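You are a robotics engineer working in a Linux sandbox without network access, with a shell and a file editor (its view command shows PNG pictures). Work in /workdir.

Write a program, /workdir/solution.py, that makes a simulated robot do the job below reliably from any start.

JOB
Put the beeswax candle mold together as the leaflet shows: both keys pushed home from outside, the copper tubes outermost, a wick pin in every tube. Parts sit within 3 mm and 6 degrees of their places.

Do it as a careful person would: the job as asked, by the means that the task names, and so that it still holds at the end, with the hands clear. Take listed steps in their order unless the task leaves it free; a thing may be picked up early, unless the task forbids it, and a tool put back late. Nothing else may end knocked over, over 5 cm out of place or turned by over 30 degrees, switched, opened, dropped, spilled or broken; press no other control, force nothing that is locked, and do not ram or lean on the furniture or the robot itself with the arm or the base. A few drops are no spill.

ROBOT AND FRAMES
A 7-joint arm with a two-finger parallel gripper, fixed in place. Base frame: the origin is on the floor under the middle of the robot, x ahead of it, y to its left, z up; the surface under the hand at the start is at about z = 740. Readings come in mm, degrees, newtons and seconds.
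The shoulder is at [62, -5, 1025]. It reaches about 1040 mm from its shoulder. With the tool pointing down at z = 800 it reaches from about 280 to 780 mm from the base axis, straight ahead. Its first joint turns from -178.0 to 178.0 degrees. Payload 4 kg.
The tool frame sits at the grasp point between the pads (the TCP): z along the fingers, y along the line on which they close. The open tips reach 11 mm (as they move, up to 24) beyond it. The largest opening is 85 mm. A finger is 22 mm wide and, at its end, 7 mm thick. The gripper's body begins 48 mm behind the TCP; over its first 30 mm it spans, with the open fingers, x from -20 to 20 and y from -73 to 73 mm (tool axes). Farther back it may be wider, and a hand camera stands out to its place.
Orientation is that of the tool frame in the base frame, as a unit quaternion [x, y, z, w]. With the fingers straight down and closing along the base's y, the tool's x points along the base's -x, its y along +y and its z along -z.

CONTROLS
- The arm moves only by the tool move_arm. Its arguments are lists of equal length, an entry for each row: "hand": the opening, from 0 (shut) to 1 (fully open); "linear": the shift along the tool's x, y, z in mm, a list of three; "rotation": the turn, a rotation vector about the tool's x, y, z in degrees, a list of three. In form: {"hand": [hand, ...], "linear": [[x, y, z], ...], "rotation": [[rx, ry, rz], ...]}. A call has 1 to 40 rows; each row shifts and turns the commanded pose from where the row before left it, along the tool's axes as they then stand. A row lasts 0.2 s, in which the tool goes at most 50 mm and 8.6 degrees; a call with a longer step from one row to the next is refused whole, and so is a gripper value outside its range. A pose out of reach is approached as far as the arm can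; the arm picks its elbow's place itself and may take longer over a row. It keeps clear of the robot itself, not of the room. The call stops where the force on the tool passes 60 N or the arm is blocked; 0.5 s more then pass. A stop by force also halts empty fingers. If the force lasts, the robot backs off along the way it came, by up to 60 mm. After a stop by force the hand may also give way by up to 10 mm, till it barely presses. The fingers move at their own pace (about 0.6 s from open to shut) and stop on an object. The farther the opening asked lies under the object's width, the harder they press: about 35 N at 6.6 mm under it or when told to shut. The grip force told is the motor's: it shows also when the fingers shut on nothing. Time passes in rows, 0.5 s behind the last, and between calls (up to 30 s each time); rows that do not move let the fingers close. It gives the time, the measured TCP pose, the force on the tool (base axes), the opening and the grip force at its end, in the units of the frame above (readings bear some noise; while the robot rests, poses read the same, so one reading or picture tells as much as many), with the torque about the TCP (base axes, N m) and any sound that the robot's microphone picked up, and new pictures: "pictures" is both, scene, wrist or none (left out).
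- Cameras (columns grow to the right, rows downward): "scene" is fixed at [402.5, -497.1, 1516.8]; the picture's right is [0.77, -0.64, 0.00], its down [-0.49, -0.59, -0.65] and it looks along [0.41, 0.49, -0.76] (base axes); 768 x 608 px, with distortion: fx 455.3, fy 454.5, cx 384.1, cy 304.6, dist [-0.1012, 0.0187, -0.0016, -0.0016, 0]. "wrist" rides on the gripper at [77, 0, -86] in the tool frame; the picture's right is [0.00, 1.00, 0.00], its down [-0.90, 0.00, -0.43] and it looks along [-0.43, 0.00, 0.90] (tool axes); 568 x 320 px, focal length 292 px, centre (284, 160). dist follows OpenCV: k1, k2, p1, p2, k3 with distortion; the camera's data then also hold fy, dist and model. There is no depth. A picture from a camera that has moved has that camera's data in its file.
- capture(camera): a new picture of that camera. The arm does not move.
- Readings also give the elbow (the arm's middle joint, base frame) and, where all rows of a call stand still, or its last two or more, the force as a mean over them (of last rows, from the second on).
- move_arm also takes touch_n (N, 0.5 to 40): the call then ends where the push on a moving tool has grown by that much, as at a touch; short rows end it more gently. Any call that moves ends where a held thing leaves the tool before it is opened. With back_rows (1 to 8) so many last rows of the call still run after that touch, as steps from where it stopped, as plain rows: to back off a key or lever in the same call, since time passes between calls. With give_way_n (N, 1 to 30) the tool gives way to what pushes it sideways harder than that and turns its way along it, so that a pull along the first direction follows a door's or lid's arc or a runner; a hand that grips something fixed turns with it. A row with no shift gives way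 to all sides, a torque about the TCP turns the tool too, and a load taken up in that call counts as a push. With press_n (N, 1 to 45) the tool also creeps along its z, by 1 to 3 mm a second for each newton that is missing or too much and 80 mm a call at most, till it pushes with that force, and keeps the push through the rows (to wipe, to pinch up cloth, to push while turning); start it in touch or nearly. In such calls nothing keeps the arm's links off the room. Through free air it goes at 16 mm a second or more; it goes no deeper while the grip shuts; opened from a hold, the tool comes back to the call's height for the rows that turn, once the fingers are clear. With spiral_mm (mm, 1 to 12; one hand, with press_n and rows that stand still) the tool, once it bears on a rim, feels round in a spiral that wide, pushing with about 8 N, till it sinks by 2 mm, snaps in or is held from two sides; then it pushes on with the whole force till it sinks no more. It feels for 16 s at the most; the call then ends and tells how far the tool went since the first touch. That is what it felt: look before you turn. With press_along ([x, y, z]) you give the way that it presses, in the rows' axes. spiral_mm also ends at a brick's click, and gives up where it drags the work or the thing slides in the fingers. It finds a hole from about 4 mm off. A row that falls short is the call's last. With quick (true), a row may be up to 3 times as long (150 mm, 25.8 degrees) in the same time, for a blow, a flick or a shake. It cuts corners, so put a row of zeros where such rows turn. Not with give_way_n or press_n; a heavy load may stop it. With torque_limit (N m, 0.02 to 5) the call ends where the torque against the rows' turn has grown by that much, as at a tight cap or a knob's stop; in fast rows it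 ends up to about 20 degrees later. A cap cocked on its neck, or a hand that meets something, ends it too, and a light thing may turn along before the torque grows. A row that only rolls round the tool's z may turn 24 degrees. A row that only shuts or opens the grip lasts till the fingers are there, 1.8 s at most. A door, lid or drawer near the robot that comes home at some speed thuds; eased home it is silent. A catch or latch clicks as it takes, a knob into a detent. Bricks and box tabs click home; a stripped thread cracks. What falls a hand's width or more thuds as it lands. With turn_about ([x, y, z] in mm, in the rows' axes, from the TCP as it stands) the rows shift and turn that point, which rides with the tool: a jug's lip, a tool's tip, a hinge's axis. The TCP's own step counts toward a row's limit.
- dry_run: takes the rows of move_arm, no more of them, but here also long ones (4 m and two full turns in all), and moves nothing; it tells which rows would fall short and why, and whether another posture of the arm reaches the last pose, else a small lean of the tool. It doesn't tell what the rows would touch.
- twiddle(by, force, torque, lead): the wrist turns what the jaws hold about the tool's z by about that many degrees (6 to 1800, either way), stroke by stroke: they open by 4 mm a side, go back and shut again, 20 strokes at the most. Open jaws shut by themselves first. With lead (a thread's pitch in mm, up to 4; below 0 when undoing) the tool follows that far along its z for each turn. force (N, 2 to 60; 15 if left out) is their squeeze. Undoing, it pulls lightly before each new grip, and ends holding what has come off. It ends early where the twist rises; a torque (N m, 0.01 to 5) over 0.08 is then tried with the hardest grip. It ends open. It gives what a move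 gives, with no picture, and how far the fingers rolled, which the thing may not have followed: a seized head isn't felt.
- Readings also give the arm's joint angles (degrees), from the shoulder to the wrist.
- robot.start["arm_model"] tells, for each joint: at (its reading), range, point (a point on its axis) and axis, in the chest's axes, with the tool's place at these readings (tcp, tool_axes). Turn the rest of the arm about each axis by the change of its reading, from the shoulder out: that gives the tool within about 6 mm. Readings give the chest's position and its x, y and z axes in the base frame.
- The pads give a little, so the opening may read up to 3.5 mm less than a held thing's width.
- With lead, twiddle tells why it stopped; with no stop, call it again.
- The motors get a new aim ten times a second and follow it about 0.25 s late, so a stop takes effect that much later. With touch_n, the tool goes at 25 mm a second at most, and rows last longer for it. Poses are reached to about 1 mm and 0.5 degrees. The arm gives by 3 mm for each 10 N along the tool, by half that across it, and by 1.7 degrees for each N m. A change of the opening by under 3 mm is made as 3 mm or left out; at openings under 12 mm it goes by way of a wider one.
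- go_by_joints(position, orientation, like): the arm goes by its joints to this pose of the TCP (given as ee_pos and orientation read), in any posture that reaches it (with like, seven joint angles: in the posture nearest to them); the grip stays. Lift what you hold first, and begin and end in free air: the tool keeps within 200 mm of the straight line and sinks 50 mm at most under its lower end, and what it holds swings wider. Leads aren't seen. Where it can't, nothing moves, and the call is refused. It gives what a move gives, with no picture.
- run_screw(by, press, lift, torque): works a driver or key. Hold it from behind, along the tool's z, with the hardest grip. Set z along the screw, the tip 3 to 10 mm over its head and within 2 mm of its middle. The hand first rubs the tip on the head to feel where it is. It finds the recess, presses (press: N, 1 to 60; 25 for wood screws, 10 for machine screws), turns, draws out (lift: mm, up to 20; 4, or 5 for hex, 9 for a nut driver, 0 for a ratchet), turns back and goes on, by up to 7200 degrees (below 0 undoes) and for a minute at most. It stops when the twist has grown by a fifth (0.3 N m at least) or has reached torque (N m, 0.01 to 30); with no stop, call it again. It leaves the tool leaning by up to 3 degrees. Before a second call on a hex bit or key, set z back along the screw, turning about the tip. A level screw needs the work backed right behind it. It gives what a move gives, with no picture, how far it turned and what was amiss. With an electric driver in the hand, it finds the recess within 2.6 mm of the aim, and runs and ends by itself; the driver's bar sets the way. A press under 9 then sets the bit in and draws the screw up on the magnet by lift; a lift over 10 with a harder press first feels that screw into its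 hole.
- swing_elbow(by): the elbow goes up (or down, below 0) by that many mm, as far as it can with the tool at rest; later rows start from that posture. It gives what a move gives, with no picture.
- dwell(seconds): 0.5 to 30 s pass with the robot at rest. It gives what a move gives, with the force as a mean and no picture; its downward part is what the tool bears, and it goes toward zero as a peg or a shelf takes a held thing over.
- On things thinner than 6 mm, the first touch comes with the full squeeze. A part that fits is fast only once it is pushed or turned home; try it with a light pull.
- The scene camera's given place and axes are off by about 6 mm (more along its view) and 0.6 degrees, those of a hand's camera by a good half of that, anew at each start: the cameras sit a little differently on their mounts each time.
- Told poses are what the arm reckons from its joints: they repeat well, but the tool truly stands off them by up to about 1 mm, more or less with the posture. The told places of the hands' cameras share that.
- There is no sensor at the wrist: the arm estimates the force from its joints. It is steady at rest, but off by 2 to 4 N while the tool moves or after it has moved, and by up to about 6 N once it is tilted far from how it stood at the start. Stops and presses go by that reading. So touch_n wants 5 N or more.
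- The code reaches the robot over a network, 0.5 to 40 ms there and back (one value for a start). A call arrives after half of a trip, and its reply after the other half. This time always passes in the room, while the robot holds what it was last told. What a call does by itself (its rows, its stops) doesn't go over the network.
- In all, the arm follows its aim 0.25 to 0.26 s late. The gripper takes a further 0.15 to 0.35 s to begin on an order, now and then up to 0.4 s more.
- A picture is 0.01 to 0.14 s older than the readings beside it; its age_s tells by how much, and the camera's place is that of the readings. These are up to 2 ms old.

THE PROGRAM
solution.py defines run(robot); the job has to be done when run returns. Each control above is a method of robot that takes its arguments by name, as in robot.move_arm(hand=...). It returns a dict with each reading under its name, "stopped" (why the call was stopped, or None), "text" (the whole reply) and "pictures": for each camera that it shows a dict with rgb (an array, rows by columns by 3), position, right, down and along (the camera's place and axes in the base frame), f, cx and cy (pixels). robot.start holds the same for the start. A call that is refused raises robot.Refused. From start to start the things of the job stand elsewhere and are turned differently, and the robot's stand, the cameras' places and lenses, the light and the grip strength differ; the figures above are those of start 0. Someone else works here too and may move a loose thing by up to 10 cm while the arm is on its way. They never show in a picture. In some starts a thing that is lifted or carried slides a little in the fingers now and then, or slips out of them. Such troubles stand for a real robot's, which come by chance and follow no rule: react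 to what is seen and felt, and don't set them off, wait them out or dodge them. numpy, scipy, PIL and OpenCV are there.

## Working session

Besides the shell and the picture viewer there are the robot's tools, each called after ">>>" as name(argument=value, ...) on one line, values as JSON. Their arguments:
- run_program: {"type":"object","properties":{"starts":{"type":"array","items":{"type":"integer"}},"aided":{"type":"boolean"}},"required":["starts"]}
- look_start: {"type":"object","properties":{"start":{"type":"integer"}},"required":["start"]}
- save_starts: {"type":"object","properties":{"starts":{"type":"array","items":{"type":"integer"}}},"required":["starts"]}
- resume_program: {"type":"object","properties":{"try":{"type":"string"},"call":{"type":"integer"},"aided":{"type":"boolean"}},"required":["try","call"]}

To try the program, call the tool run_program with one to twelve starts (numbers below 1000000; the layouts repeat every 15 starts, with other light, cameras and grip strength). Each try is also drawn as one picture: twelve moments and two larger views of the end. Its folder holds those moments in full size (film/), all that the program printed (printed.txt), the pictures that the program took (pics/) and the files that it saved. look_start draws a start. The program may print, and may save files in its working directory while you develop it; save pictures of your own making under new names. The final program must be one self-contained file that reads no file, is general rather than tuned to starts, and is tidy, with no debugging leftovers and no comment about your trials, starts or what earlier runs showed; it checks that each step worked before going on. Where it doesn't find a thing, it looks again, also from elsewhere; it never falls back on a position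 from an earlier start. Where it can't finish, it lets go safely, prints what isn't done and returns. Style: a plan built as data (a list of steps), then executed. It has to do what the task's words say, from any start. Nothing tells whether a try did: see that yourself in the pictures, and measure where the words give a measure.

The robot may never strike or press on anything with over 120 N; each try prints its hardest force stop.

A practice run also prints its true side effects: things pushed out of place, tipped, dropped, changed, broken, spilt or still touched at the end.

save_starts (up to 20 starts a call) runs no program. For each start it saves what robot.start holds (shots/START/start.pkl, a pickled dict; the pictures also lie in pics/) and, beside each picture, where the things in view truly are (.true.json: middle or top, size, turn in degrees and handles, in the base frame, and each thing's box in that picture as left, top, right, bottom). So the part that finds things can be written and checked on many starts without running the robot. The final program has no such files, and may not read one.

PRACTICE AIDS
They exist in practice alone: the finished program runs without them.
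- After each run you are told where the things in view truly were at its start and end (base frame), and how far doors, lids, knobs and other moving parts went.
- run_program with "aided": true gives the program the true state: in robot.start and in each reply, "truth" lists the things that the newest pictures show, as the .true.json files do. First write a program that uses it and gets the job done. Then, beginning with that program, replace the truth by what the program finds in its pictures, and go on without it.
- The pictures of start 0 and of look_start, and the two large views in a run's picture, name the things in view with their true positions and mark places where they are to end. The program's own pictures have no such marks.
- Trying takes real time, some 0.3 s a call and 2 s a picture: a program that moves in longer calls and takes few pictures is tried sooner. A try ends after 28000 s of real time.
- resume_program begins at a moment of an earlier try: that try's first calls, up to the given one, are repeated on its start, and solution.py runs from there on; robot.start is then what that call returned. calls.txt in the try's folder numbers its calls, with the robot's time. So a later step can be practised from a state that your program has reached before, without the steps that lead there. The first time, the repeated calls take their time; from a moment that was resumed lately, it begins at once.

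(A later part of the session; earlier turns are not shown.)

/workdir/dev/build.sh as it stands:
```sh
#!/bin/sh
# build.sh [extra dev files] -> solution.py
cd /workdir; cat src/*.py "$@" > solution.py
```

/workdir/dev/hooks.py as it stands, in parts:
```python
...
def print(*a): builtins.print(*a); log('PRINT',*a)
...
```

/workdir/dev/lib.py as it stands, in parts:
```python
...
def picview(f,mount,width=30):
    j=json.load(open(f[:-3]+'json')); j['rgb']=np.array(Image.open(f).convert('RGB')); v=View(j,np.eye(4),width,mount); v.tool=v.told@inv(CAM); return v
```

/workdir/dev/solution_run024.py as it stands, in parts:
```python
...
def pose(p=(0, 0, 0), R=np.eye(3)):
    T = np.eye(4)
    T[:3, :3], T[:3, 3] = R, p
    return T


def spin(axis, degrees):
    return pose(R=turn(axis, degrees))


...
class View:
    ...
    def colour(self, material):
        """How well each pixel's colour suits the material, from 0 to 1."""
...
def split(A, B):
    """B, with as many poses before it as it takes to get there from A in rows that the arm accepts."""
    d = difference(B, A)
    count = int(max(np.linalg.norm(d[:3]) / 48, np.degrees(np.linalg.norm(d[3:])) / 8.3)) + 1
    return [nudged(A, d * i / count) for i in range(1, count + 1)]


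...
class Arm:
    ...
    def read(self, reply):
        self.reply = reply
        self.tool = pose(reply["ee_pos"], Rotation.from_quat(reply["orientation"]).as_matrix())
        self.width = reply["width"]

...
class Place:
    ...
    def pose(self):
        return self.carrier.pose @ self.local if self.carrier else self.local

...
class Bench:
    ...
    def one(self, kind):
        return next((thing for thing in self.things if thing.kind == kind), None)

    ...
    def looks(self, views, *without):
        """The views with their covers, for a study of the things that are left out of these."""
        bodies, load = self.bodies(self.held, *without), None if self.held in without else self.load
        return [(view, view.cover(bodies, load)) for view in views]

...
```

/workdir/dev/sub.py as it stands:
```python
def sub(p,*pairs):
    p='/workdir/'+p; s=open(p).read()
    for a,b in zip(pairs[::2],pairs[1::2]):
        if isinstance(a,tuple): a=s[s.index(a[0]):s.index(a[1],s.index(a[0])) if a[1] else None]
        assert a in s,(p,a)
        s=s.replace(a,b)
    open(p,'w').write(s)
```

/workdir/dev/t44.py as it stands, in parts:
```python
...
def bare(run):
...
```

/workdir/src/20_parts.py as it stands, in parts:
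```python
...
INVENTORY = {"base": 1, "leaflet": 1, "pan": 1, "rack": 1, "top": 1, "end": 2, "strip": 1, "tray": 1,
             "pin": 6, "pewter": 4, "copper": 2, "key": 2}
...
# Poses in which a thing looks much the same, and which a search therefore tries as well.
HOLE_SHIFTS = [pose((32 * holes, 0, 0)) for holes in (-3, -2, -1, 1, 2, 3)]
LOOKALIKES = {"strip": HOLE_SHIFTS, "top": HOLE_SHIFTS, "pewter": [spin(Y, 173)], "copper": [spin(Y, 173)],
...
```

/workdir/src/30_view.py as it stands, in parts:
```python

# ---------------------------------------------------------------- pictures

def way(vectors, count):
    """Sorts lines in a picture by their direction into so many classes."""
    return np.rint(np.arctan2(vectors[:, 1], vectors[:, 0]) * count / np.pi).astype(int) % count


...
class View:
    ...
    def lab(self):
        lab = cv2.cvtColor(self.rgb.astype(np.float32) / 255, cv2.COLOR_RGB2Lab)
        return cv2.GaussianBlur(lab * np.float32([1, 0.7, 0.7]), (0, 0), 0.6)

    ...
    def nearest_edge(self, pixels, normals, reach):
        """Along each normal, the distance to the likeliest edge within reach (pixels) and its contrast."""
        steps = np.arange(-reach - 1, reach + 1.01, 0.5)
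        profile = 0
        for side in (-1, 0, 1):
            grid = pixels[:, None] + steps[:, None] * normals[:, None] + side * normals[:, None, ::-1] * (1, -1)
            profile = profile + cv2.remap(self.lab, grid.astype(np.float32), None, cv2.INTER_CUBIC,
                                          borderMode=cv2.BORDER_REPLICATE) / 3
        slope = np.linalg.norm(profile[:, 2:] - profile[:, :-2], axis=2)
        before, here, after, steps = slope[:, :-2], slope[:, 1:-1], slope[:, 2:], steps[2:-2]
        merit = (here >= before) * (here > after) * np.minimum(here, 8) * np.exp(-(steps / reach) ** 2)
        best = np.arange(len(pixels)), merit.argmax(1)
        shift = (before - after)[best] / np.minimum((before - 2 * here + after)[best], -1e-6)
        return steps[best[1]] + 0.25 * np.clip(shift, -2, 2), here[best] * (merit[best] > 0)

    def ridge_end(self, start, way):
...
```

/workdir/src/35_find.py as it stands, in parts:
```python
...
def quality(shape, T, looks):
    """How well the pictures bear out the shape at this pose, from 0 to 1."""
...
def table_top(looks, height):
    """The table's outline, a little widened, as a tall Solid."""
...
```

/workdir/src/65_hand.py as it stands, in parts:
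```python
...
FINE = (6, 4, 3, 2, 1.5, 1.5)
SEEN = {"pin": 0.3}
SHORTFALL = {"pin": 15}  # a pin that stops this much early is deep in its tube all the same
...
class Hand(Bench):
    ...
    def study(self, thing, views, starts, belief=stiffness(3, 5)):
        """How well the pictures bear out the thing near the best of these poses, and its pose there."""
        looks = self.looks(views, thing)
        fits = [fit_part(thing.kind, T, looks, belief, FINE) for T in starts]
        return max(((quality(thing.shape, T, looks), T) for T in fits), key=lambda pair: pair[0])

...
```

View /workdir/v/a.png

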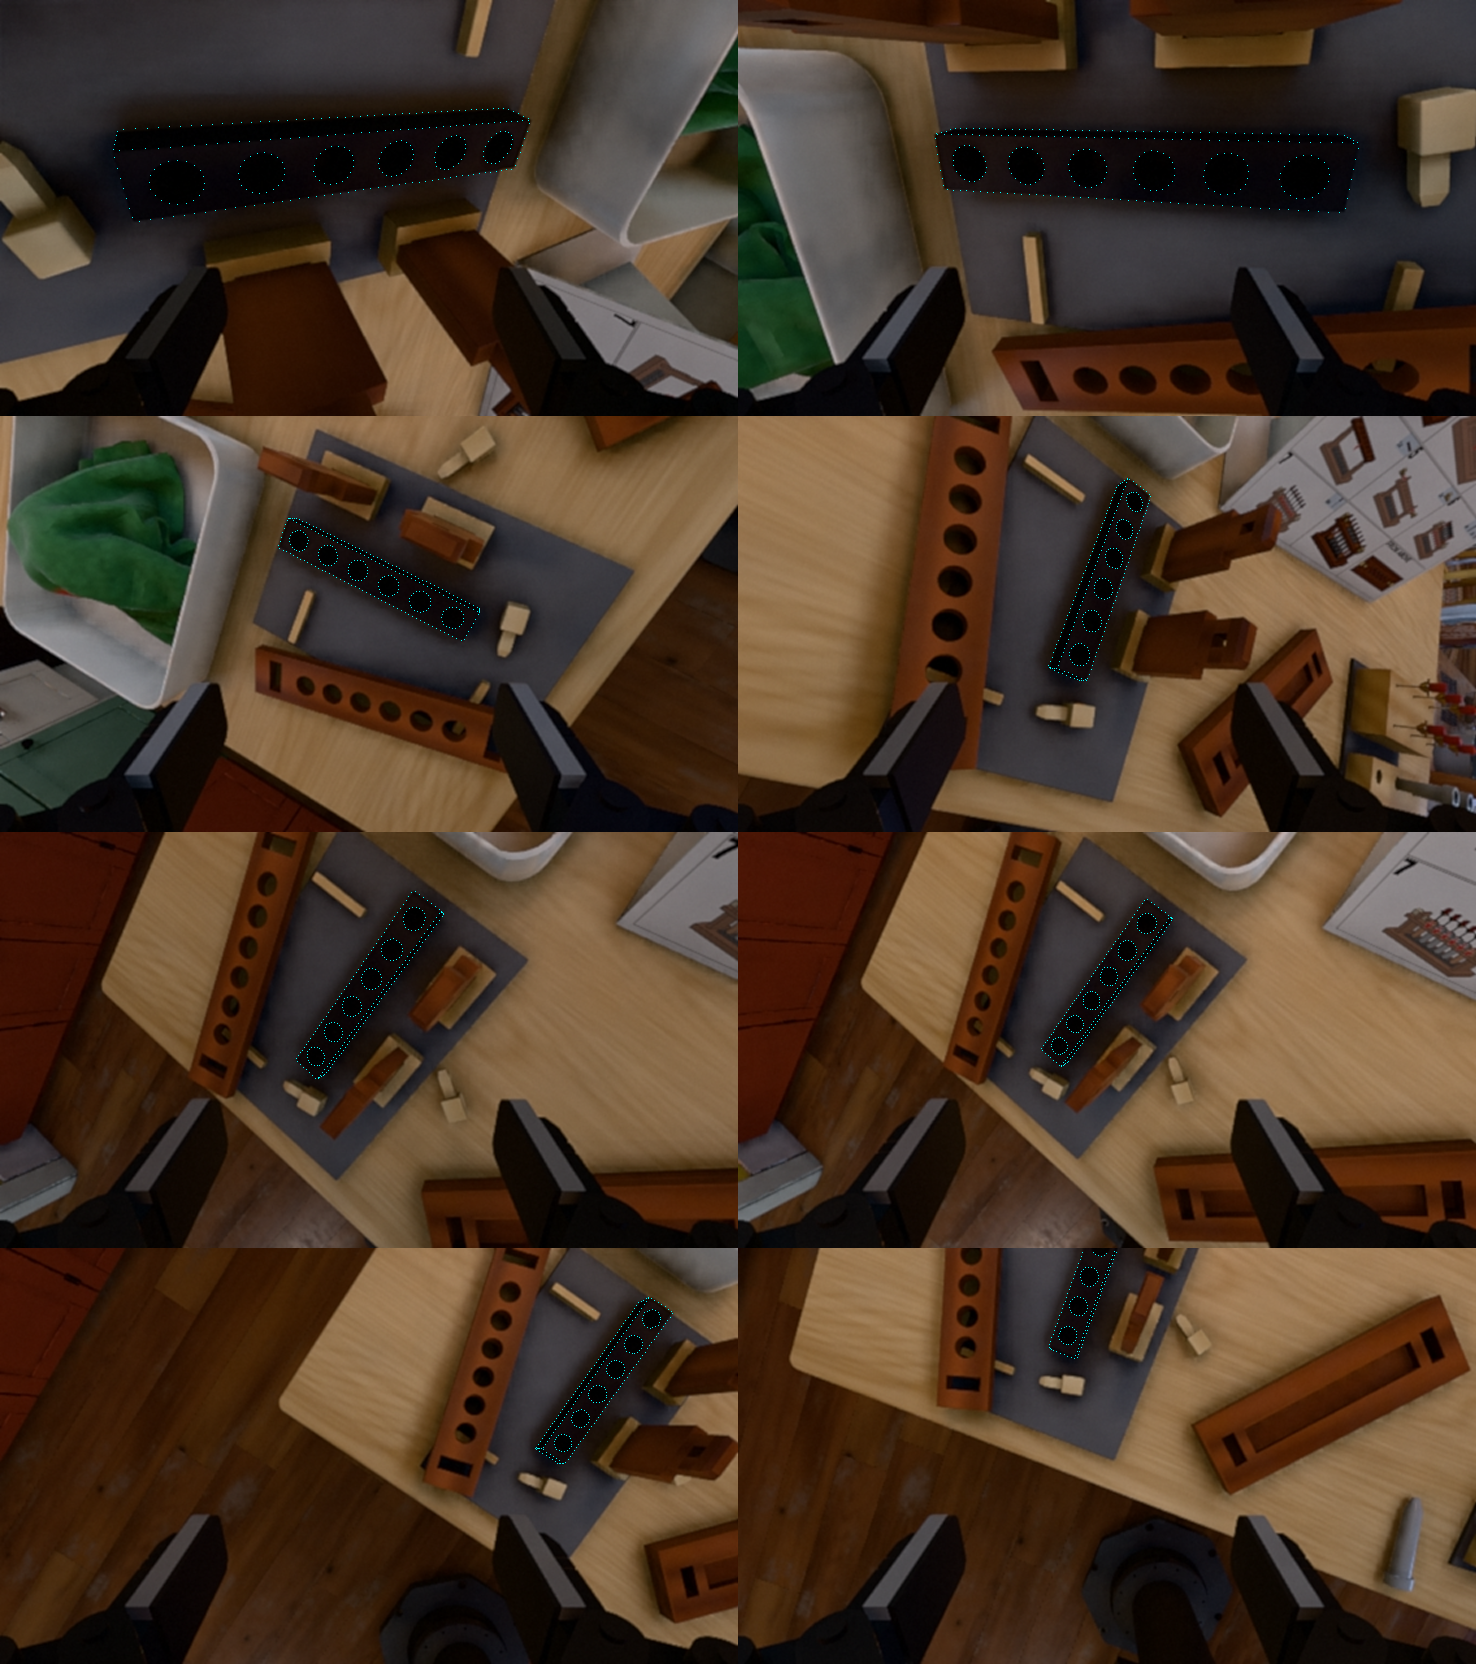

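```bash
cd /workdir; python - <<'E'
exec(open('dev/sub.py').read())
sub('src/30_view.py',
'''        return steps[best[1]] + 0.25 * np.clip(shift, -2, 2), here[best] * (merit[best] > 0)
''','''        gain = 1 + DARK_GAIN * np.exp(-profile[..., 0].mean(1) / 12)
        return steps[best[1]] + 0.25 * np.clip(shift, -2, 2), gain * here[best] * (merit[best] > 0)
''',
'''# ---------------------------------------------------------------- pictures

''','''# ---------------------------------------------------------------- pictures

DARK_GAIN = 2.0  # how much more an edge counts between two nearly black surfaces


''')
sub('src/20_parts.py','for holes in (-3, -2, -1, 1, 2, 3)]','for holes in range(-5, 6) if holes]')
E
cat > dev/t45.py <<'E'
exec(open('/workdir/dev/t44.py').read().split("if __name__")[0])
for run in sys.argv[1:]:
    DARK_GAIN=2.0
    B,views,rest=bare(run); s=B.one('strip')
    pickle.dump((B.mount,[(t.kind,t.pose,t.place) for t in B.things],B.table_top.corners),open(f'dev/b_{run[-4:]}.pkl','wb'))
    print(run,{k:sum(t.kind==k for t in B.things) for k in INVENTORY if sum(t.kind==k for t in B.things)!=INVENTORY[k]},'strip',s.pose[:3,3].round(),'table',np.median(views[-1].lab[...,0]).round())
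    V=[picview(f,B.mount,85) for f in rest[:2]]
    for DARK_GAIN in (0,2.0):
        q,T=B.study(s,V,[s.pose])
        holes=max(B.study(s,V,[T@H])[0] for H in HOLE_SHIFTS)
        off=max(B.study(s,V,[T@pose((x,y,0))@spin(Z,a)])[0] for x,y,a in [(0,35,0),(0,-35,0),(16,0,0),(0,15,0),(0,0,15),(10,45,5)])
        low={k:round(min(quality(*t.body,B.looks(views,t)) for t in B.things if t.kind==k),2) for k in ('top','end','tray','pin','pewter','copper','key')}
        print('   gain',DARK_GAIN,f'true {q:.2f} holes {holes:.2f} off {off:.2f}',list(low.values()),flush=True)
E
(python dev/t45.py runs/028_start1020 runs/028_start1013 runs/028_start1014 runs/028_start1000 runs/028_start1002 runs/025_start1005 runs/025_start1006 runs/025_start1008 > v/r1.txt 2>&1 &) ; python dev/t45.py runs/025_start1009 runs/025_start1011 runs/024_start* > v/r2.txt 2>&1; sleep 45; cat v/r1.txt v/r2.txt | grep -v ^mold
```

```text
runs/028_start1020 {} strip [627. 426. 759.] table 22.0
   gain 0 true 0.23 holes 0.24 off 0.13 [0.77, 0.64, 0.72, 0.54, 0.58, 0.65, 0.65]
   gain 2.0 true 0.50 holes 0.44 off 0.26 [0.77, 0.67, 0.73, 0.54, 0.59, 0.67, 0.66]
runs/028_start1013 {} strip [576. 427. 758.] table 28.0
   gain 0 true 0.85 holes 0.68 off 0.31 [0.95, 0.83, 0.87, 0.65, 0.82, 0.85, 0.84]
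   gain 2.0 true 0.88 holes 0.73 off 0.42 [0.95, 0.85, 0.87, 0.65, 0.82, 0.86, 0.84]
runs/028_start1014 {} strip [624. 327. 759.] table 27.0
   gain 0 true 0.63 holes 0.48 off 0.21 [0.88, 0.79, 0.82, 0.59, 0.77, 0.77, 0.76]
   gain 2.0 true 0.81 holes 0.62 off 0.31 [0.88, 0.8, 0.83, 0.59, 0.78, 0.78, 0.77]
runs/028_start1000 {} strip [575. 326. 758.] table 28.0
   gain 0 true 0.49 holes 0.34 off 0.15 [0.73, 0.65, 0.73, 0.44, 0.59, 0.54, 0.68]
   gain 2.0 true 0.80 holes 0.57 off 0.22 [0.73, 0.67, 0.74, 0.44, 0.59, 0.55, 0.69]
runs/028_start1002 {} strip [575. 377. 758.] table 28.0
   gain 0 true 0.77 holes 0.63 off 0.24 [0.93, 0.82, 0.88, 0.69, 0.83, 0.78, 0.84]
   gain 2.0 true 0.88 holes 0.73 off 0.34 [0.93, 0.83, 0.88, 0.69, 0.83, 0.78, 0.84]
runs/025_start1005 {} strip [625. 427. 758.] table 30.0
   gain 0 true 0.78 holes 0.65 off 0.34 [0.94, 0.79, 0.84, 0.54, 0.73, 0.75, 0.77]
   gain 2.0 true 0.81 holes 0.70 off 0.48 [0.94, 0.81, 0.84, 0.54, 0.73, 0.76, 0.77]
runs/025_start1009 {} strip [525. 526. 758.] table 30.0
   gain 0 true 0.80 holes 0.61 off 0.27 [0.94, 0.79, 0.85, 0.6, 0.78, 0.82, 0.85]
   gain 2.0 true 0.88 holes 0.68 off 0.31 [0.94, 0.81, 0.85, 0.6, 0.78, 0.82, 0.85]
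runs/025_start1011 {} strip [578. 367. 758.] table 29.0
   gain 0 true 0.70 holes 0.55 off 0.22 [0.91, 0.81, 0.85, 0.65, 0.71, 0.82, 0.75]
   gain 2.0 true 0.83 holes 0.64 off 0.26 [0.91, 0.83, 0.85, 0.65, 0.71, 0.83, 0.75]
runs/024_start1001 {} strip [524. 427. 758.] table 25.0
   gain 0 true 0.49 holes 0.42 off 0.27 [0.9, 0.74, 0.81, 0.55, 0.69, 0.74, 0.78]
   gain 2.0 true 0.56 holes 0.47 off 0.33 [0.9, 0.76, 0.81, 0.55, 0.69, 0.75, 0.79]
runs/024_start1003 {} strip [619. 464. 758.] table 29.0
   gain 0 true 0.74 holes 0.62 off 0.28 [0.91, 0.8, 0.84, 0.58, 0.82, 0.81, 0.84]
   gain 2.0 true 0.83 holes 0.69 off 0.34 [0.91, 0.82, 0.85, 0.58, 0.82, 0.81, 0.84]
runs/024_start1007 {} strip [574. 476. 759.] table 34.0
   gain 0 true 0.79 holes 0.61 off 0.27 [0.88, 0.71, 0.81, 0.49, 0.71, 0.72, 0.71]
   gain 2.0 true 0.86 holes 0.68 off 0.40 [0.88, 0.73, 0.81, 0.5, 0.71, 0.72, 0.71]
runs/024_start1010 {} strip [525. 528. 757.] table 33.0
   gain 0 true 0.66 holes 0.53 off 0.27 [0.88, 0.74, 0.84, 0.58, 0.77, 0.6, 0.76]
   gain 2.0 true 0.71 holes 0.59 off 0.39 [0.88, 0.76, 0.84, 0.58, 0.77, 0.63, 0.76]
runs/024_start1012 {} strip [534. 527. 759.] table 32.0
   gain 0 true 0.65 holes 0.53 off 0.29 [0.77, 0.66, 0.73, 0.45, 0.67, 0.65, 0.74]
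   gain 2.0 true 0.76 holes 0.63 off 0.45 [0.79, 0.68, 0.74, 0.45, 0.67, 0.65, 0.75]
```

```bash
cd /workdir; sed -i 's/^SEEN = {"pin": 0.3}/SEEN = {"pin": 0.3, "strip": 0.35}/' src/65_hand.py; sh dev/build.sh; python -c "import solution"; sleep 20; grep -v ^mold v/r1.txt | tail -6
```

```text
runs/025_start1005 {} strip [625. 427. 758.] table 30.0
   gain 0 true 0.78 holes 0.65 off 0.34 [0.94, 0.79, 0.84, 0.54, 0.73, 0.75, 0.77]
   gain 2.0 true 0.81 holes 0.70 off 0.48 [0.94, 0.81, 0.84, 0.54, 0.73, 0.76, 0.77]
runs/025_start1006 {} strip [625. 527. 758.] table 30.0
   gain 0 true 0.67 holes 0.56 off 0.25 [0.91, 0.76, 0.84, 0.57, 0.73, 0.78, 0.78]
   gain 2.0 true 0.83 holes 0.69 off 0.34 [0.91, 0.78, 0.84, 0.57, 0.73, 0.78, 0.78]
```

>>> save_starts(starts=[2000,2001,2002,2003,2004,2005,2006,2007,2008,2009,2010,2011,2012,2013,2014,2015,2016,2017,2018,2019])

```text
shots/2000: start.pkl, pics/000_scene.true.json, pics/000_wrist.true.json
shots/2001: start.pkl, pics/000_scene.true.json, pics/000_wrist.true.json
shots/2002: start.pkl, pics/000_scene.true.json, pics/000_wrist.true.json
shots/2003: start.pkl, pics/000_scene.true.json, pics/000_wrist.true.json
shots/2004: start.pkl, pics/000_scene.true.json, pics/000_wrist.true.json
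shots/2005: start.pkl, pics/000_scene.true.json, pics/000_wrist.true.json
shots/2006: start.pkl, pics/000_scene.true.json, pics/000_wrist.true.json
shots/2007: start.pkl, pics/000_scene.true.json, pics/000_wrist.true.json
shots/2008: start.pkl, pics/000_scene.true.json, pics/000_wrist.true.json
shots/2009: start.pkl, pics/000_scene.true.json, pics/000_wrist.true.json
shots/2010: start.pkl, pics/000_scene.true.json, pics/000_wrist.true.json
shots/2011: start.pkl, pics/000_scene.true.json, pics/000_wrist.true.json
shots/2012: start.pkl, pics/000_scene.true.json, pics/000_wrist.true.json
shots/2013: start.pkl, pics/000_scene.true.json, pics/000_wrist.true.json
shots/2014: start.pkl, pics/000_scene.true.json, pics/000_wrist.true.json
shots/2015: start.pkl, pics/000_scene.true.json, pics/000_wrist.true.json
shots/2016: start.pkl, pics/000_scene.true.json, pics/000_wrist.true.json
shots/2017: start.pkl, pics/000_scene.true.json, pics/000_wrist.true.json
shots/2018: start.pkl, pics/000_scene.true.json, pics/000_wrist.true.json
shots/2019: start.pkl, pics/000_scene.true.json, pics/000_wrist.true.json
```

>>> save_starts(starts=[2020,2021,2022,2023,2024,2025,2026,2027,2028,2029,2030,2031,2032,2033,2034,2035,2036,2037,2038,2039])

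```text
shots/2020: start.pkl, pics/000_scene.true.json, pics/000_wrist.true.json
shots/2021: start.pkl, pics/000_scene.true.json, pics/000_wrist.true.json
shots/2022: start.pkl, pics/000_scene.true.json, pics/000_wrist.true.json
shots/2023: start.pkl, pics/000_scene.true.json, pics/000_wrist.true.json
shots/2024: start.pkl, pics/000_scene.true.json, pics/000_wrist.true.json
shots/2025: start.pkl, pics/000_scene.true.json, pics/000_wrist.true.json
shots/2026: start.pkl, pics/000_scene.true.json, pics/000_wrist.true.json
shots/2027: start.pkl, pics/000_scene.true.json, pics/000_wrist.true.json
shots/2028: start.pkl, pics/000_scene.true.json, pics/000_wrist.true.json
shots/2029: start.pkl, pics/000_scene.true.json, pics/000_wrist.true.json
shots/2030: start.pkl, pics/000_scene.true.json, pics/000_wrist.true.json
shots/2031: start.pkl, pics/000_scene.true.json, pics/000_wrist.true.json
shots/2032: start.pkl, pics/000_scene.true.json, pics/000_wrist.true.json
shots/2033: start.pkl, pics/000_scene.true.json, pics/000_wrist.true.json
shots/2034: start.pkl, pics/000_scene.true.json, pics/000_wrist.true.json
shots/2035: start.pkl, pics/000_scene.true.json, pics/000_wrist.true.json
shots/2036: start.pkl, pics/000_scene.true.json, pics/000_wrist.true.json
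shots/2037: start.pkl, pics/000_scene.true.json, pics/000_wrist.true.json
shots/2038: start.pkl, pics/000_scene.true.json, pics/000_wrist.true.json
shots/2039: start.pkl, pics/000_scene.true.json, pics/000_wrist.true.json
```

```bash
cd /workdir; cat > dev/t46.py <<'E'
exec(open('/workdir/dev/lib.py').read())
rows=[]
for f in sorted(glob.glob('shots/20??/pics/000_wrist.png'))+sorted(glob.glob('runs/02[458]_*/pics/000_wrist.png')):
    v=picview(f,[np.eye(4)],85); m=v.colour('table')>.5; rgb=v.rgb.astype(np.float32)
    g=rgb[...,1]; tab=np.median(rgb[m],axis=0) if m.sum()>300 else np.zeros(3)
    gr=lambda s: np.hypot(*np.gradient(cv2.GaussianBlur(g,(0,0),s) if s else g))
    a,b=gr(0),gr(2); k=b>np.percentile(b,98.5); sharp=np.percentile(a[k],90)/np.percentile(b[k],90)
    noise=np.median(np.abs(g-cv2.medianBlur(v.rgb,3)[...,1])[m]+0)*0+np.std(np.clip((g-cv2.GaussianBlur(g,(0,0),.8))[m],-8,8))
    rows.append((tab[1],f.split('/')[1],tab,sharp,noise,m.mean()))
for r in sorted(rows,key=lambda r:r[0]): print(r[1],r[2],f'sharp {r[3]:.2f} noise {r[4]:.2f} share {r[5]:.2f}')
E
python dev/t46.py
```

```text
2031 [0. 0. 0.] sharp 3.69 noise 6.57 share 0.00
025_start1008 [143. 115.  76.] sharp 2.70 noise 1.50 share 0.54
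2001 [156. 119.  75.] sharp 3.03 noise 1.63 share 0.50
028_start1020 [152. 119.  81.] sharp 2.32 noise 1.50 share 0.46
2000 [153. 120.  74.] sharp 3.06 noise 1.70 share 0.36
2037 [153. 120.  74.] sharp 2.49 noise 1.64 share 0.54
2013 [161. 127.  83.] sharp 2.84 noise 2.17 share 0.44
2006 [175. 130.  81.] sharp 3.55 noise 2.28 share 0.49
2028 [166. 130.  84.] sharp 2.92 noise 1.75 share 0.54
2029 [164. 130.  85.] sharp 2.02 noise 1.81 share 0.39
2003 [169. 131.  81.] sharp 2.19 noise 1.37 share 0.51
2008 [162. 132.  89.] sharp 2.70 noise 2.04 share 0.39
2015 [172. 132.  84.] sharp 2.82 noise 1.82 share 0.47
024_start1012 [177. 132.  82.] sharp 2.28 noise 1.90 share 0.48
2011 [159. 133.  90.] sharp 2.36 noise 1.77 share 0.38
025_start1006 [172. 133.  82.] sharp 2.64 noise 2.03 share 0.40
2012 [161. 134.  88.] sharp 2.64 noise 1.65 share 0.59
2023 [168. 134.  90.] sharp 2.76 noise 1.78 share 0.44
2018 [175. 135.  86.] sharp 3.11 noise 2.15 share 0.41
2025 [175. 135.  88.] sharp 3.44 noise 2.65 share 0.39
025_start1011 [172. 135.  86.] sharp 3.01 noise 1.86 share 0.51
2014 [172. 136.  89.] sharp 2.91 noise 2.23 share 0.45
024_start1001 [173. 136.  89.] sharp 2.69 noise 1.69 share 0.41
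028_start1000 [172. 136.  86.] sharp 1.93 noise 1.17 share 0.50
2035 [177. 137.  89.] sharp 3.25 noise 2.35 share 0.37
025_start1009 [179. 137.  87.] sharp 2.99 noise 2.10 share 0.39
2019 [180. 138.  89.] sharp 2.87 noise 2.14 share 0.59
2026 [181. 138.  87.] sharp 2.79 noise 2.00 share 0.44
2033 [175. 139.  91.] sharp 3.70 noise 2.63 share 0.30
2030 [176. 140.  94.] sharp 3.22 noise 2.47 share 0.39
2002 [185. 142.  92.] sharp 4.09 noise 2.34 share 0.47
2016 [183. 142.  94.] sharp 2.25 noise 2.03 share 0.44
2036 [182. 142.  97.] sharp 3.12 noise 2.10 share 0.48
024_start1003 [176. 142.  93.] sharp 2.90 noise 2.17 share 0.29
2005 [181. 143.  93.] sharp 3.56 noise 2.26 share 0.47
2020 [187. 143.  93.] sharp 2.23 noise 1.96 share 0.44
2017 [185. 144.  94.] sharp 2.86 noise 1.84 share 0.46
2038 [185. 145.  95.] sharp 2.16 noise 1.44 share 0.47
2024 [186. 146.  94.] sharp 2.40 noise 1.55 share 0.57
025_start1005 [180. 146.  95.] sharp 2.77 noise 2.55 share 0.27
028_start1013 [176. 146.  97.] sharp 3.43 noise 2.32 share 0.48
2009 [183. 147.  97.] sharp 2.42 noise 1.76 share 0.37
2032 [185. 147. 100.] sharp 2.79 noise 2.00 share 0.45
2022 [195. 148.  98.] sharp 2.32 noise 1.39 share 0.42
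2021 [188. 149.  99.] sharp 3.37 noise 2.11 share 0.49
028_start1014 [200. 154. 100.] sharp 2.57 noise 2.07 share 0.34
2039 [192. 156. 106.] sharp 2.86 noise 2.21 share 0.35
2007 [208. 158. 100.] sharp 2.39 noise 1.77 share 0.50
2010 [202. 159. 103.] sharp 2.03 noise 1.65 share 0.41
2034 [203. 159. 102.] sharp 2.86 noise 2.07 share 0.41
2004 [196. 160. 111.] sharp 2.65 noise 2.32 share 0.39
024_start1010 [199. 160. 106.] sharp 2.72 noise 2.18 share 0.37
028_start1002 [198. 161. 109.] sharp 3.09 noise 2.19 share 0.58
024_start1007 [211. 163. 108.] sharp 2.62 noise 2.43 share 0.32
2027 [215. 167. 111.] sharp 3.11 noise 2.48 share 0.38
```

```bash
cd /workdir && ls src dev && wc -l solution.py && cat src/30_view.py
```

```text
dev:
all4.sh
b_1000.pkl
b_1001.pkl
b_1002.pkl
b_1003.pkl
b_1005.pkl
b_1006.pkl
b_1007.pkl
b_1008.pkl
b_1009.pkl
b_1010.pkl
b_1011.pkl
b_1012.pkl
b_1013.pkl
b_1014.pkl
b_1020.pkl
build.sh
cal.pkl
cal0.pkl
climb_old.py
colrows.pkl
e1.py
e2.py
e3.py
e4.py
e5.py
found15.pkl
found16.pkl
found19.pkl
found20.pkl
found21.pkl
found22.pkl
found23.pkl
found24.pkl
found25.pkl
found26.pkl
found27.pkl
found28.pkl
found29.pkl
found30.pkl
found32.pkl
found33.pkl
found36.pkl
found37.pkl
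found39.pkl
found43.pkl
found44.pkl
head.py
hooks.py
layouts.pkl
lg.sh
lib.py
ls_true.py
m1.py
m2.py
m3.py
m4.py
m5.py
m6.py
mc.py
meas.py
mont.py
p1.py
p2.py
p3.py
p4.py
pics.py
pinpics.pkl
plans.sh
poses.py
post.py
s1005.pkl
s1005b.pkl
s1020.pkl
solution_run024.py
stats.py
stress.py
stress.txt
sub.py
sv.py
t1.py
t10.py
t11.py
t12.py
t13.py
t14.py
t15.py
t16.py
t17.py
t18.py
t19.py
t2.py
t20.py
t21.py
t22.py
t23.py
t24.py
t25.py
t26.py
t27.py
t28.py
t29.py
t3.py
t30.py
t31.py
t32.py
t33.py
t34.py
t35.py
t36.py
t37.py
t38.py
t39.py
t4.py
t40.py
t41.py
t42.py
t43.py
t44.py
t45.py
t46.py
t5.py
t6.py
t7.py
t8.py
t9.py
x1.py
xlib.py

src:
00_head.py
10_geometry.py
20_parts.py
30_view.py
35_find.py
40_arm.py
50_plan.py
55_grasp.py
60_sight.py
65_hand.py
70_job.py
2015 solution.py


# ---------------------------------------------------------------- pictures

DARK_GAIN = 2.0  # how much more an edge counts between two nearly black surfaces


def way(vectors, count):
    """Sorts lines in a picture by their direction into so many classes."""
    return np.rint(np.arctan2(vectors[:, 1], vectors[:, 0]) * count / np.pi).astype(int) % count


def ridge_height(left, middle, right):
    """How much a colour stands out as a line between the colours on its two sides."""
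    return np.linalg.norm(middle - (left + right) / 2, axis=-1) - np.linalg.norm(left - right, axis=-1) / 2


class View:
    """A picture of the hand camera. `mount` is a one-item list with the camera's true place on its told one."""

    def __init__(self, picture, tool, width, mount):
        self.rgb, self.f = picture["rgb"], picture["f"]
        self.centre = np.array([picture["cx"], picture["cy"]]) - 0.5
        if "dist" in picture:
            lens = np.array([[self.f, 0, self.centre[0]], [0, picture["fy"], self.centre[1]], Z])
            self.rgb = cv2.undistort(self.rgb, lens, np.array(picture["dist"]), None, lens * (1, self.f / lens[1, 1], 1))
        axes = np.column_stack([picture[k] for k in ("right", "down", "along")])
        self.told = pose(picture["position"], Rotation.from_matrix(axes).as_matrix())
        self.size = np.array(self.rgb.shape[1::-1])
        self.tool, self.width, self.mount = tool, width, mount
        self.patches, self.maps = {}, {}

    @property
    def camera(self):
        return self.told @ self.mount[0]

    def project(self, points):
        """Pixel and depth of points given in the base frame."""
        q = apply(inv(self.camera), points)
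        return q[..., :2] / np.maximum(q[..., 2:], 1.0) * self.f + self.centre, q[..., 2]

    def may_show(self, centres, radius):
        pixels, depth = self.project(centres)
        slack = 0.7 * radius * self.f / np.maximum(depth, 1)[..., None]
        return (depth > 20) & (np.abs(pixels - self.centre) < self.size / 2 + slack).all(-1)

    def rays(self, pixels):
        return np.insert((pixels - self.centre) / self.f, 2, 1.0, axis=-1) @ self.camera[:3, :3].T

    @cached_property
    def lab(self):
        lab = cv2.cvtColor(self.rgb.astype(np.float32) / 255, cv2.COLOR_RGB2Lab)
        return cv2.GaussianBlur(lab * np.float32([1, 0.7, 0.7]), (0, 0), 0.6)

    @cached_property
    def tones(self):
        """Each pixel's two colour ratios and its brightness, as logarithms and relative to the table's."""
        r, g, b = np.moveaxis(np.log(cv2.GaussianBlur(self.rgb.astype(np.float32), (0, 0), 0.8) + 6), -1, 0)
        tones, table = np.stack([r - g, b - g, (r + g) / 2], -1), np.float32([0.23, -0.41, 5.1])
        for spread in ((0.11, 0.15, 0.45), (0.05, 0.08, 0.3)):
            like = tones[::2, ::2][(np.abs(tones[::2, ::2] - table) < spread).all(-1)]
            table = np.median(like, axis=0) if len(like) > 500 else table
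        return tones - table

    def colour(self, material):
        """How well each pixel's colour suits the material, from 0 to 1."""
        if material not in self.maps:
            low, high = np.float32(COLOURS[material]).T
            inside = np.minimum(self.tones - low, high - self.tones) / np.float32([0.04, 0.1, 0.2])
            self.maps[material] = np.clip(inside.min(-1) + 0.5, 0, 1)
            if material == "cream":
                paleness, table = self.tones[..., 2] - 3 * self.tones[..., 0], self.colour("table")
                around = cv2.blur(paleness * table, (121, 121)) / (cv2.blur(table, (121, 121)) + 0.1)
                self.maps[material] *= np.clip((paleness - around) / 0.18, 0.4, 1)
        return self.maps[material]

    @cached_property
    def strokes(self):
        """For each of eight directions, how near each pixel is to an edge that runs that way, from 0 to 255."""
        dy, dx = np.gradient(self.lab, axis=(0, 1))
        across = [np.linalg.norm(dy * np.float32(np.cos(a)) - dx * np.float32(np.sin(a)), axis=2)
                  for a in np.arange(8) * np.pi / 8]
        lines = [np.clip((across[k] - across[k - 4] - 0.6) / 2, 0, 1) for k in range(8)]
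        return np.uint8(255 * np.minimum([2.2 * cv2.GaussianBlur(line, (0, 0), 3) for line in lines], 1))

    def patch(self, solid, T):
        """The window of the picture that a convex body covers, and its depth there."""
        pixels, depth = self.project(apply(T, solid.corners))
        low, high = np.clip([pixels.min(0) - 1, pixels.max(0) + 2], 0, self.size).astype(int)
        if depth.max() < 1 or (high <= low).any():
            return None
        rays = self.rays(np.stack(np.meshgrid(np.arange(low[0], high[0]), np.arange(low[1], high[1])), -1))
        slope = np.tensordot((solid.normals @ T[:3, :3].T).astype(np.float32), rays.astype(np.float32), (1, 2))
        gap = solid.normals @ apply(inv(T), self.camera[:3, 3]) + solid.offsets
        with np.errstate(divide="ignore", invalid="ignore"):
            cut = -gap.astype(np.float32)[:, None, None] / slope
        enter, leave = np.where(slope < 0, cut, 0).max(0), np.where(slope > 0, cut, FAR).min(0)
        return np.s_[low[1]:high[1], low[0]:high[0]], np.where(enter < leave, enter, FAR)

    def render(self, bodies):
        """Depth picture of (shape, pose) pairs."""
        depth = np.full(self.rgb.shape[:2], FAR, np.float32)
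        for shape, T in bodies:
            key = (id(shape), (inv(self.camera) @ T).round(3).tobytes())
            if key not in self.patches:
                self.patches[key] = [p for p in (self.patch(s, T) for s in shape.solids) if p]
            for window, patch in self.patches[key]:
                np.minimum(depth[window], patch, out=depth[window])
        return depth

    def cover(self, bodies, load=None):
        """Depth from which on the bodies, the fingers and their load hide what lies behind, with a margin."""
        hand = [(finger_shape(round(self.width)), self.tool)] + ([(load[0], self.tool @ load[1])] if load else [])
        depth = np.minimum(cv2.erode(self.render(hand), np.ones((11, 11))),
                           cv2.erode(self.render(bodies), np.ones((3, 3))) + 4)
        depth[:3], depth[-3:], depth[:, :3], depth[:, -3:] = 0, 0, 0, 0
        return depth

    def clear_of(self, bodies, margin):
        """Which pixels are more than a margin away from these bodies."""
        return cv2.erode(self.render(bodies), np.ones((2 * margin + 1,) * 2)) == FAR

    def seen(self, points, cover):
        """Which points are in plain view, and their pixels."""
        pixels, depth = self.project(points)
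        whole = np.clip(np.rint(pixels), 0, self.size - 1).astype(int)
        return (depth > 20) & (depth < cover[whole[..., 1], whole[..., 0]]), pixels, whole

    def edges(self, shape, T, cover):
        """The shape's visible edge points: in the base frame, as pixels, and the edges' normals in the picture."""
        points, tangents, n1, n2, crease = shape.outline
        eye = apply(inv(T), self.camera[:3, 3])
        towards = unit(eye - points)
        a, b = (towards * n1).sum(1), (towards * n2).sum(1)
        i = np.flatnonzero(((a > 0) != (b > 0)) | (crease & (a > 0.1) & (b > 0.1)))
        i = i[self.seen(apply(T, points[i]), cover)[0]]
        for solid in shape.solids:
            i = i[~solid.hides(points[i], eye)]
        world = apply(T, points[i])
        pixels = self.project(world)[0]
        along = self.project(apply(T, points[i] + 0.1 * tangents[i]))[0] - pixels
        return world, pixels, unit(along)[:, ::-1] * (1, -1)

    def nearest_edge(self, pixels, normals, reach):
        """Along each normal, the distance to the likeliest edge within reach (pixels) and its contrast."""
        steps = np.arange(-reach - 1, reach + 1.01, 0.5)
        profile = 0
        for side in (-1, 0, 1):
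            grid = pixels[:, None] + steps[:, None] * normals[:, None] + side * normals[:, None, ::-1] * (1, -1)
            profile = profile + cv2.remap(self.lab, grid.astype(np.float32), None, cv2.INTER_CUBIC,
                                          borderMode=cv2.BORDER_REPLICATE) / 3
        slope = np.linalg.norm(profile[:, 2:] - profile[:, :-2], axis=2)
        before, here, after, steps = slope[:, :-2], slope[:, 1:-1], slope[:, 2:], steps[2:-2]
        merit = (here >= before) * (here > after) * np.minimum(here, 8) * np.exp(-(steps / reach) ** 2)
        best = np.arange(len(pixels)), merit.argmax(1)
        shift = (before - after)[best] / np.minimum((before - 2 * here + after)[best], -1e-6)
        gain = 1 + DARK_GAIN * np.exp(-profile[..., 0].mean(1) / 12)
        return steps[best[1]] + 0.25 * np.clip(shift, -2, 2), gain * here[best] * (merit[best] > 0)

    def ridge_end(self, start, way):
        """The last row of a thin upright line that runs from a pixel down (1) or up (-1) over a plain ground."""
        rows = np.arange(round(start[1]), self.size[1] if way > 0 else -1, way)
        band = self.lab[rows, round(start[0]) - 11:round(start[0]) + 12]
        ridge = ridge_height(band[:, :-12], band[:, 6:-6], band[:, 12:])
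        return rows[np.argmax(np.cumsum(np.clip(ridge.max(1) - 3.5, -3, 0.5)))]

    def misfit(self, shape, T, cover, reach):
        """For each visible edge point: its place, its distance from the picture's edge (pixels), how that
        shrinks as the point moves, the contrast of that edge, and which of four ways it runs."""
        world, pixels, normals = self.edges(shape, T, cover)
        if not len(world):
            return world, np.zeros(0), world, np.zeros(0), np.zeros(0, int)
        offset, contrast = self.nearest_edge(pixels, normals, reach)
        q = apply(inv(self.camera), world)
        slope = np.column_stack([normals, -(normals * q[:, :2]).sum(1) / q[:, 2]]) * self.f / q[:, 2:]
        return world, offset, slope @ self.camera[:3, :3].T, contrast, way(normals, 4)
```

View /workdir/shots/2031/pics/000_wrist.png

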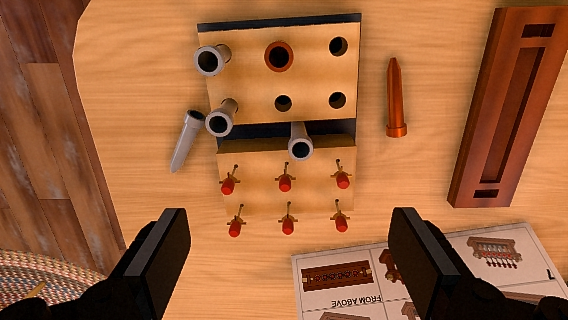

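View /workdir/shots/2031/pics/000_scene.png

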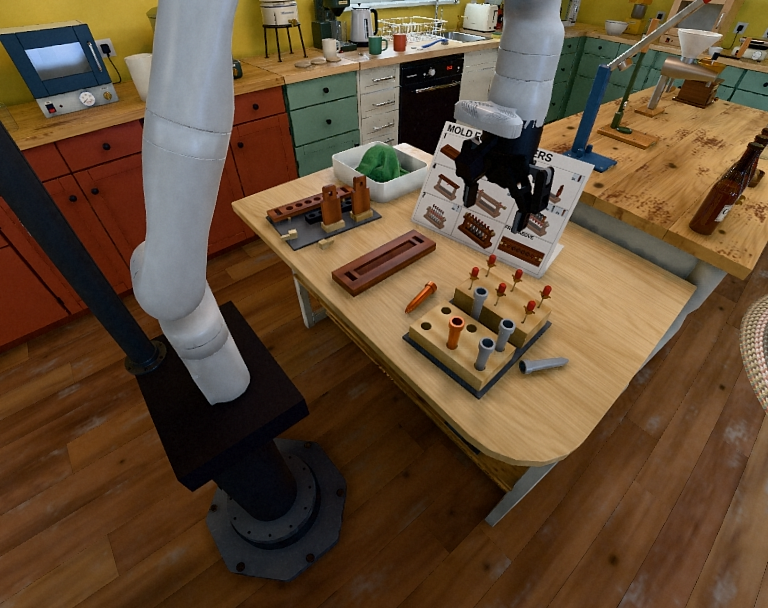

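```bash
cd /workdir && cat dev/t46.py; cat dev/lib.py; grep -n "COLOURS" -A14 src/20_parts.py | head -60; ls shots | tr '\n' ' '; grep -n "tones\|\.colour(" src/*.py
```

```text
exec(open('/workdir/dev/lib.py').read())
rows=[]
for f in sorted(glob.glob('shots/20??/pics/000_wrist.png'))+sorted(glob.glob('runs/02[458]_*/pics/000_wrist.png')):
    v=picview(f,[np.eye(4)],85); m=v.colour('table')>.5; rgb=v.rgb.astype(np.float32)
    g=rgb[...,1]; tab=np.median(rgb[m],axis=0) if m.sum()>300 else np.zeros(3)
    gr=lambda s: np.hypot(*np.gradient(cv2.GaussianBlur(g,(0,0),s) if s else g))
    a,b=gr(0),gr(2); k=b>np.percentile(b,98.5); sharp=np.percentile(a[k],90)/np.percentile(b[k],90)
    noise=np.median(np.abs(g-cv2.medianBlur(v.rgb,3)[...,1])[m]+0)*0+np.std(np.clip((g-cv2.GaussianBlur(g,(0,0),.8))[m],-8,8))
    rows.append((tab[1],f.split('/')[1],tab,sharp,noise,m.mean()))
for r in sorted(rows,key=lambda r:r[0]): print(r[1],r[2],f'sharp {r[3]:.2f} noise {r[4]:.2f} share {r[5]:.2f}')
import glob,pickle,sys,time,os
from PIL import Image
for _f in sorted(glob.glob('/workdir/src/*.py')): exec(compile(open(_f).read(),_f,'exec'))
np.set_printoptions(precision=2,suppress=True,linewidth=170)
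def sv(s): return pickle.load(open(sorted(glob.glob(f'/workdir/runs/*_start{s}/survey.pkl'))[-1],'rb'))
def mkview(r,mount,cam='wrist'):
    return View(r['pictures'][cam],pose(r['ee_pos'],Rotation.from_quat(r['orientation']).as_matrix()),r['width'],mount)
def save(ims,f='/workdir/v/a.png',cols=2):
    h=max(i.shape[0] for i in ims);w=max(i.shape[1] for i in ims); M=np.zeros((h*((len(ims)+cols-1)//cols),w*cols,3),np.uint8)
    for k,i in enumerate(ims): M[k//cols*h:k//cols*h+i.shape[0],k%cols*w:k%cols*w+i.shape[1]]=i
    Image.fromarray(M).save(f)
def overlay(v,bodies,scale=2,crop=None,fingers=False,free=False):
    im=cv2.resize(v.rgb,None,fx=scale,fy=scale,interpolation=cv2.INTER_CUBIC)
    for k,(sh,T) in enumerate(bodies):
        cov=np.full(v.rgb.shape[:2],FAR) if free else v.cover([b for j,b in enumerate(bodies) if j!=k])
        for u in (v.edges(sh,T,cov)[1]+.5)*scale-.5:
            if np.abs(u).max()<5000: cv2.circle(im,(int(round(u[0])),int(round(u[1]))),1 if scale>1.6 else 0,(0,255,255),-1)
    if fingers:
        m=cv2.resize((v.render([(finger_shape(round(v.width)),v.tool)])<FAR).astype(np.uint8),None,fx=scale,fy=scale)
        im[cv2.morphologyEx(m,cv2.MORPH_GRADIENT,np.ones((2,2)))>0]=(255,0,255)
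    if crop is not None: im=im[int(crop[1]*scale):int(crop[3]*scale),int(crop[0]*scale):int(crop[2]*scale)]
    return im
GOOD=[15,16,19,20,21,22,23,24,25,26,27,28,29]
KIND={'mold base':'base','sealing strip':'strip','mold end':'end','mold top':'top','locking key':'key','pewter tube':'pewter','copper tube':'copper','wick pin':'pin'}
def truths(replies):
    out=[]
    for r in replies:
        for t in r.get('truth') or []:
            if t['name'] in KIND and not any(o['name']==t['name'] and np.linalg.norm(np.subtract(o['centre'],t['centre']))<8 for o in out): out.append(t)
    return out
def true_bodies(tr):
    """rough poses from truth lists: [(kind,T,exact)]"""
    out=[]
    for t in tr:
        k=KIND[t['name']]; T=flat(*t['centre'],t['yaw']); out.append((k,T,t['tilt']))
    e=[T for k,T,_ in out if k=='end']
    if len(e)==2:
        yaw=heading(e[0][:3,0])+90; c=(e[0][:3,3]+e[1][:3,3])/2-turn(Z,yaw)@[45,-72,0]; out.append(('tray',flat(c[0],c[1],740,yaw),0))
    p=np.array([T[:3,3] for k,T,_ in out if k=='pin'])
    if len(p)>=4:
        p=p[np.argsort(p[:,0])]; near=p[:3]; near=near[np.argsort(near[:,1])]; yaw=heading(near[2]-near[0])-90
        c=near.mean(0)-turn(Z,yaw)@[40,0,0]; out.append(('rack',flat(c[0],c[1],740,yaw),0))
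    return out
class Fake:
    def __init__(s,d): s.start=d[0]
def state(f):
    B=Job(Fake(sv(39))); m,th,area=pickle.load(open(f,'rb')); B.mount[0]=m[0]; B.things[:]=[Thing(*t) for t in th]; B.table_top=Solid(area); return B
import json
CAM=pose((77,0,-86),Rotation.from_matrix(np.column_stack([(0,1,0),(-.903,0,-.43),(-.43,0,.903)])).as_matrix())
def picview(f,mount,width=30):
    j=json.load(open(f[:-3]+'json')); j['rgb']=np.array(Image.open(f).convert('RGB')); v=View(j,np.eye(4),width,mount); v.tool=v.told@inv(CAM); return v
95:COLOURS = {"table": ((-0.04, 0.07), (-0.25, 0.08), (-0.5, 0.3)), "pine": ((-0.03, 0.25), (-1.8, -0.07), (-1.3, 0.2)),
96-           "cream": ((-0.16, 0.1), (-0.6, 0.27), (-1.0, 0.5)), "wood": ((0.27, 0.95), (-1.6, 0.2), (-2.4, -0.2)),
97-           "copper": ((0.2, 0.95), (-2.2, 0.1), (-2.4, 0.2)), "red": ((0.8, 2.0), (-1.6, 0.6), (-1.5, 0.0)),
98-           "pewter": ((-0.55, -0.05), (0.1, 0.85), (-1.55, 0.4)), "slate": ((-0.55, 0.05), (0.2, 0.9), (-2.4, -0.45)),
99-           "rubber": ((-0.13, 0.55), (0.05, 1.1), (-3.2, -1.35)), "white": ((-0.4, -0.06), (0.17, 0.7), (-0.8, 0.5)),
100-           "laundry": ((-1.8, -0.05), (-0.4, 0.7), (-1.6, 0.5))}
101-
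102-
103-def apart(kind, poses, T):
104-    """How far any corner of a thing at each of these poses is from where T puts it, symmetry allowed for."""
105-    corners = SHAPES[kind].corners
106-    girth = 0.5 if kind == "pin" else kind not in ROUND
107-    marks = box(*np.column_stack([corners.min(0), corners.max(0)])) * (girth, girth, 1)
108-    placed = marks @ poses[..., :3, :3].mT + poses[..., None, :3, 3]
109-    return np.min([np.linalg.norm(placed - apply(T @ S, marks), axis=-1).max(-1)
0 1 10 11 12 13 14 2 2000 2001 2002 2003 2004 2005 2006 2007 2008 2009 2010 2011 2012 2013 2014 2015 2016 2017 2018 2019 2020 2021 2022 2023 2024 2025 2026 2027 2028 2029 2030 2031 2032 2033 2034 2035 2036 2037 2038 2039 3 4 5 6 7 8 9 src/30_view.py:56:    def tones(self):
src/30_view.py:59:        tones, table = np.stack([r - g, b - g, (r + g) / 2], -1), np.float32([0.23, -0.41, 5.1])
src/30_view.py:61:            like = tones[::2, ::2][(np.abs(tones[::2, ::2] - table) < spread).all(-1)]
src/30_view.py:63:        return tones - table
src/30_view.py:69:            inside = np.minimum(self.tones - low, high - self.tones) / np.float32([0.04, 0.1, 0.2])
src/30_view.py:72:                paleness, table = self.tones[..., 2] - 3 * self.tones[..., 0], self.colour("table")
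src/35_find.py:62:        votes += [(view.colour(material)[whole[..., 1], whole[..., 0]] * (seen & facing)).sum(1), (seen & facing).sum(1)]
src/35_find.py:119:        votes += [seen * view.colour(material)[whole[..., 1], whole[..., 0]], seen]
```

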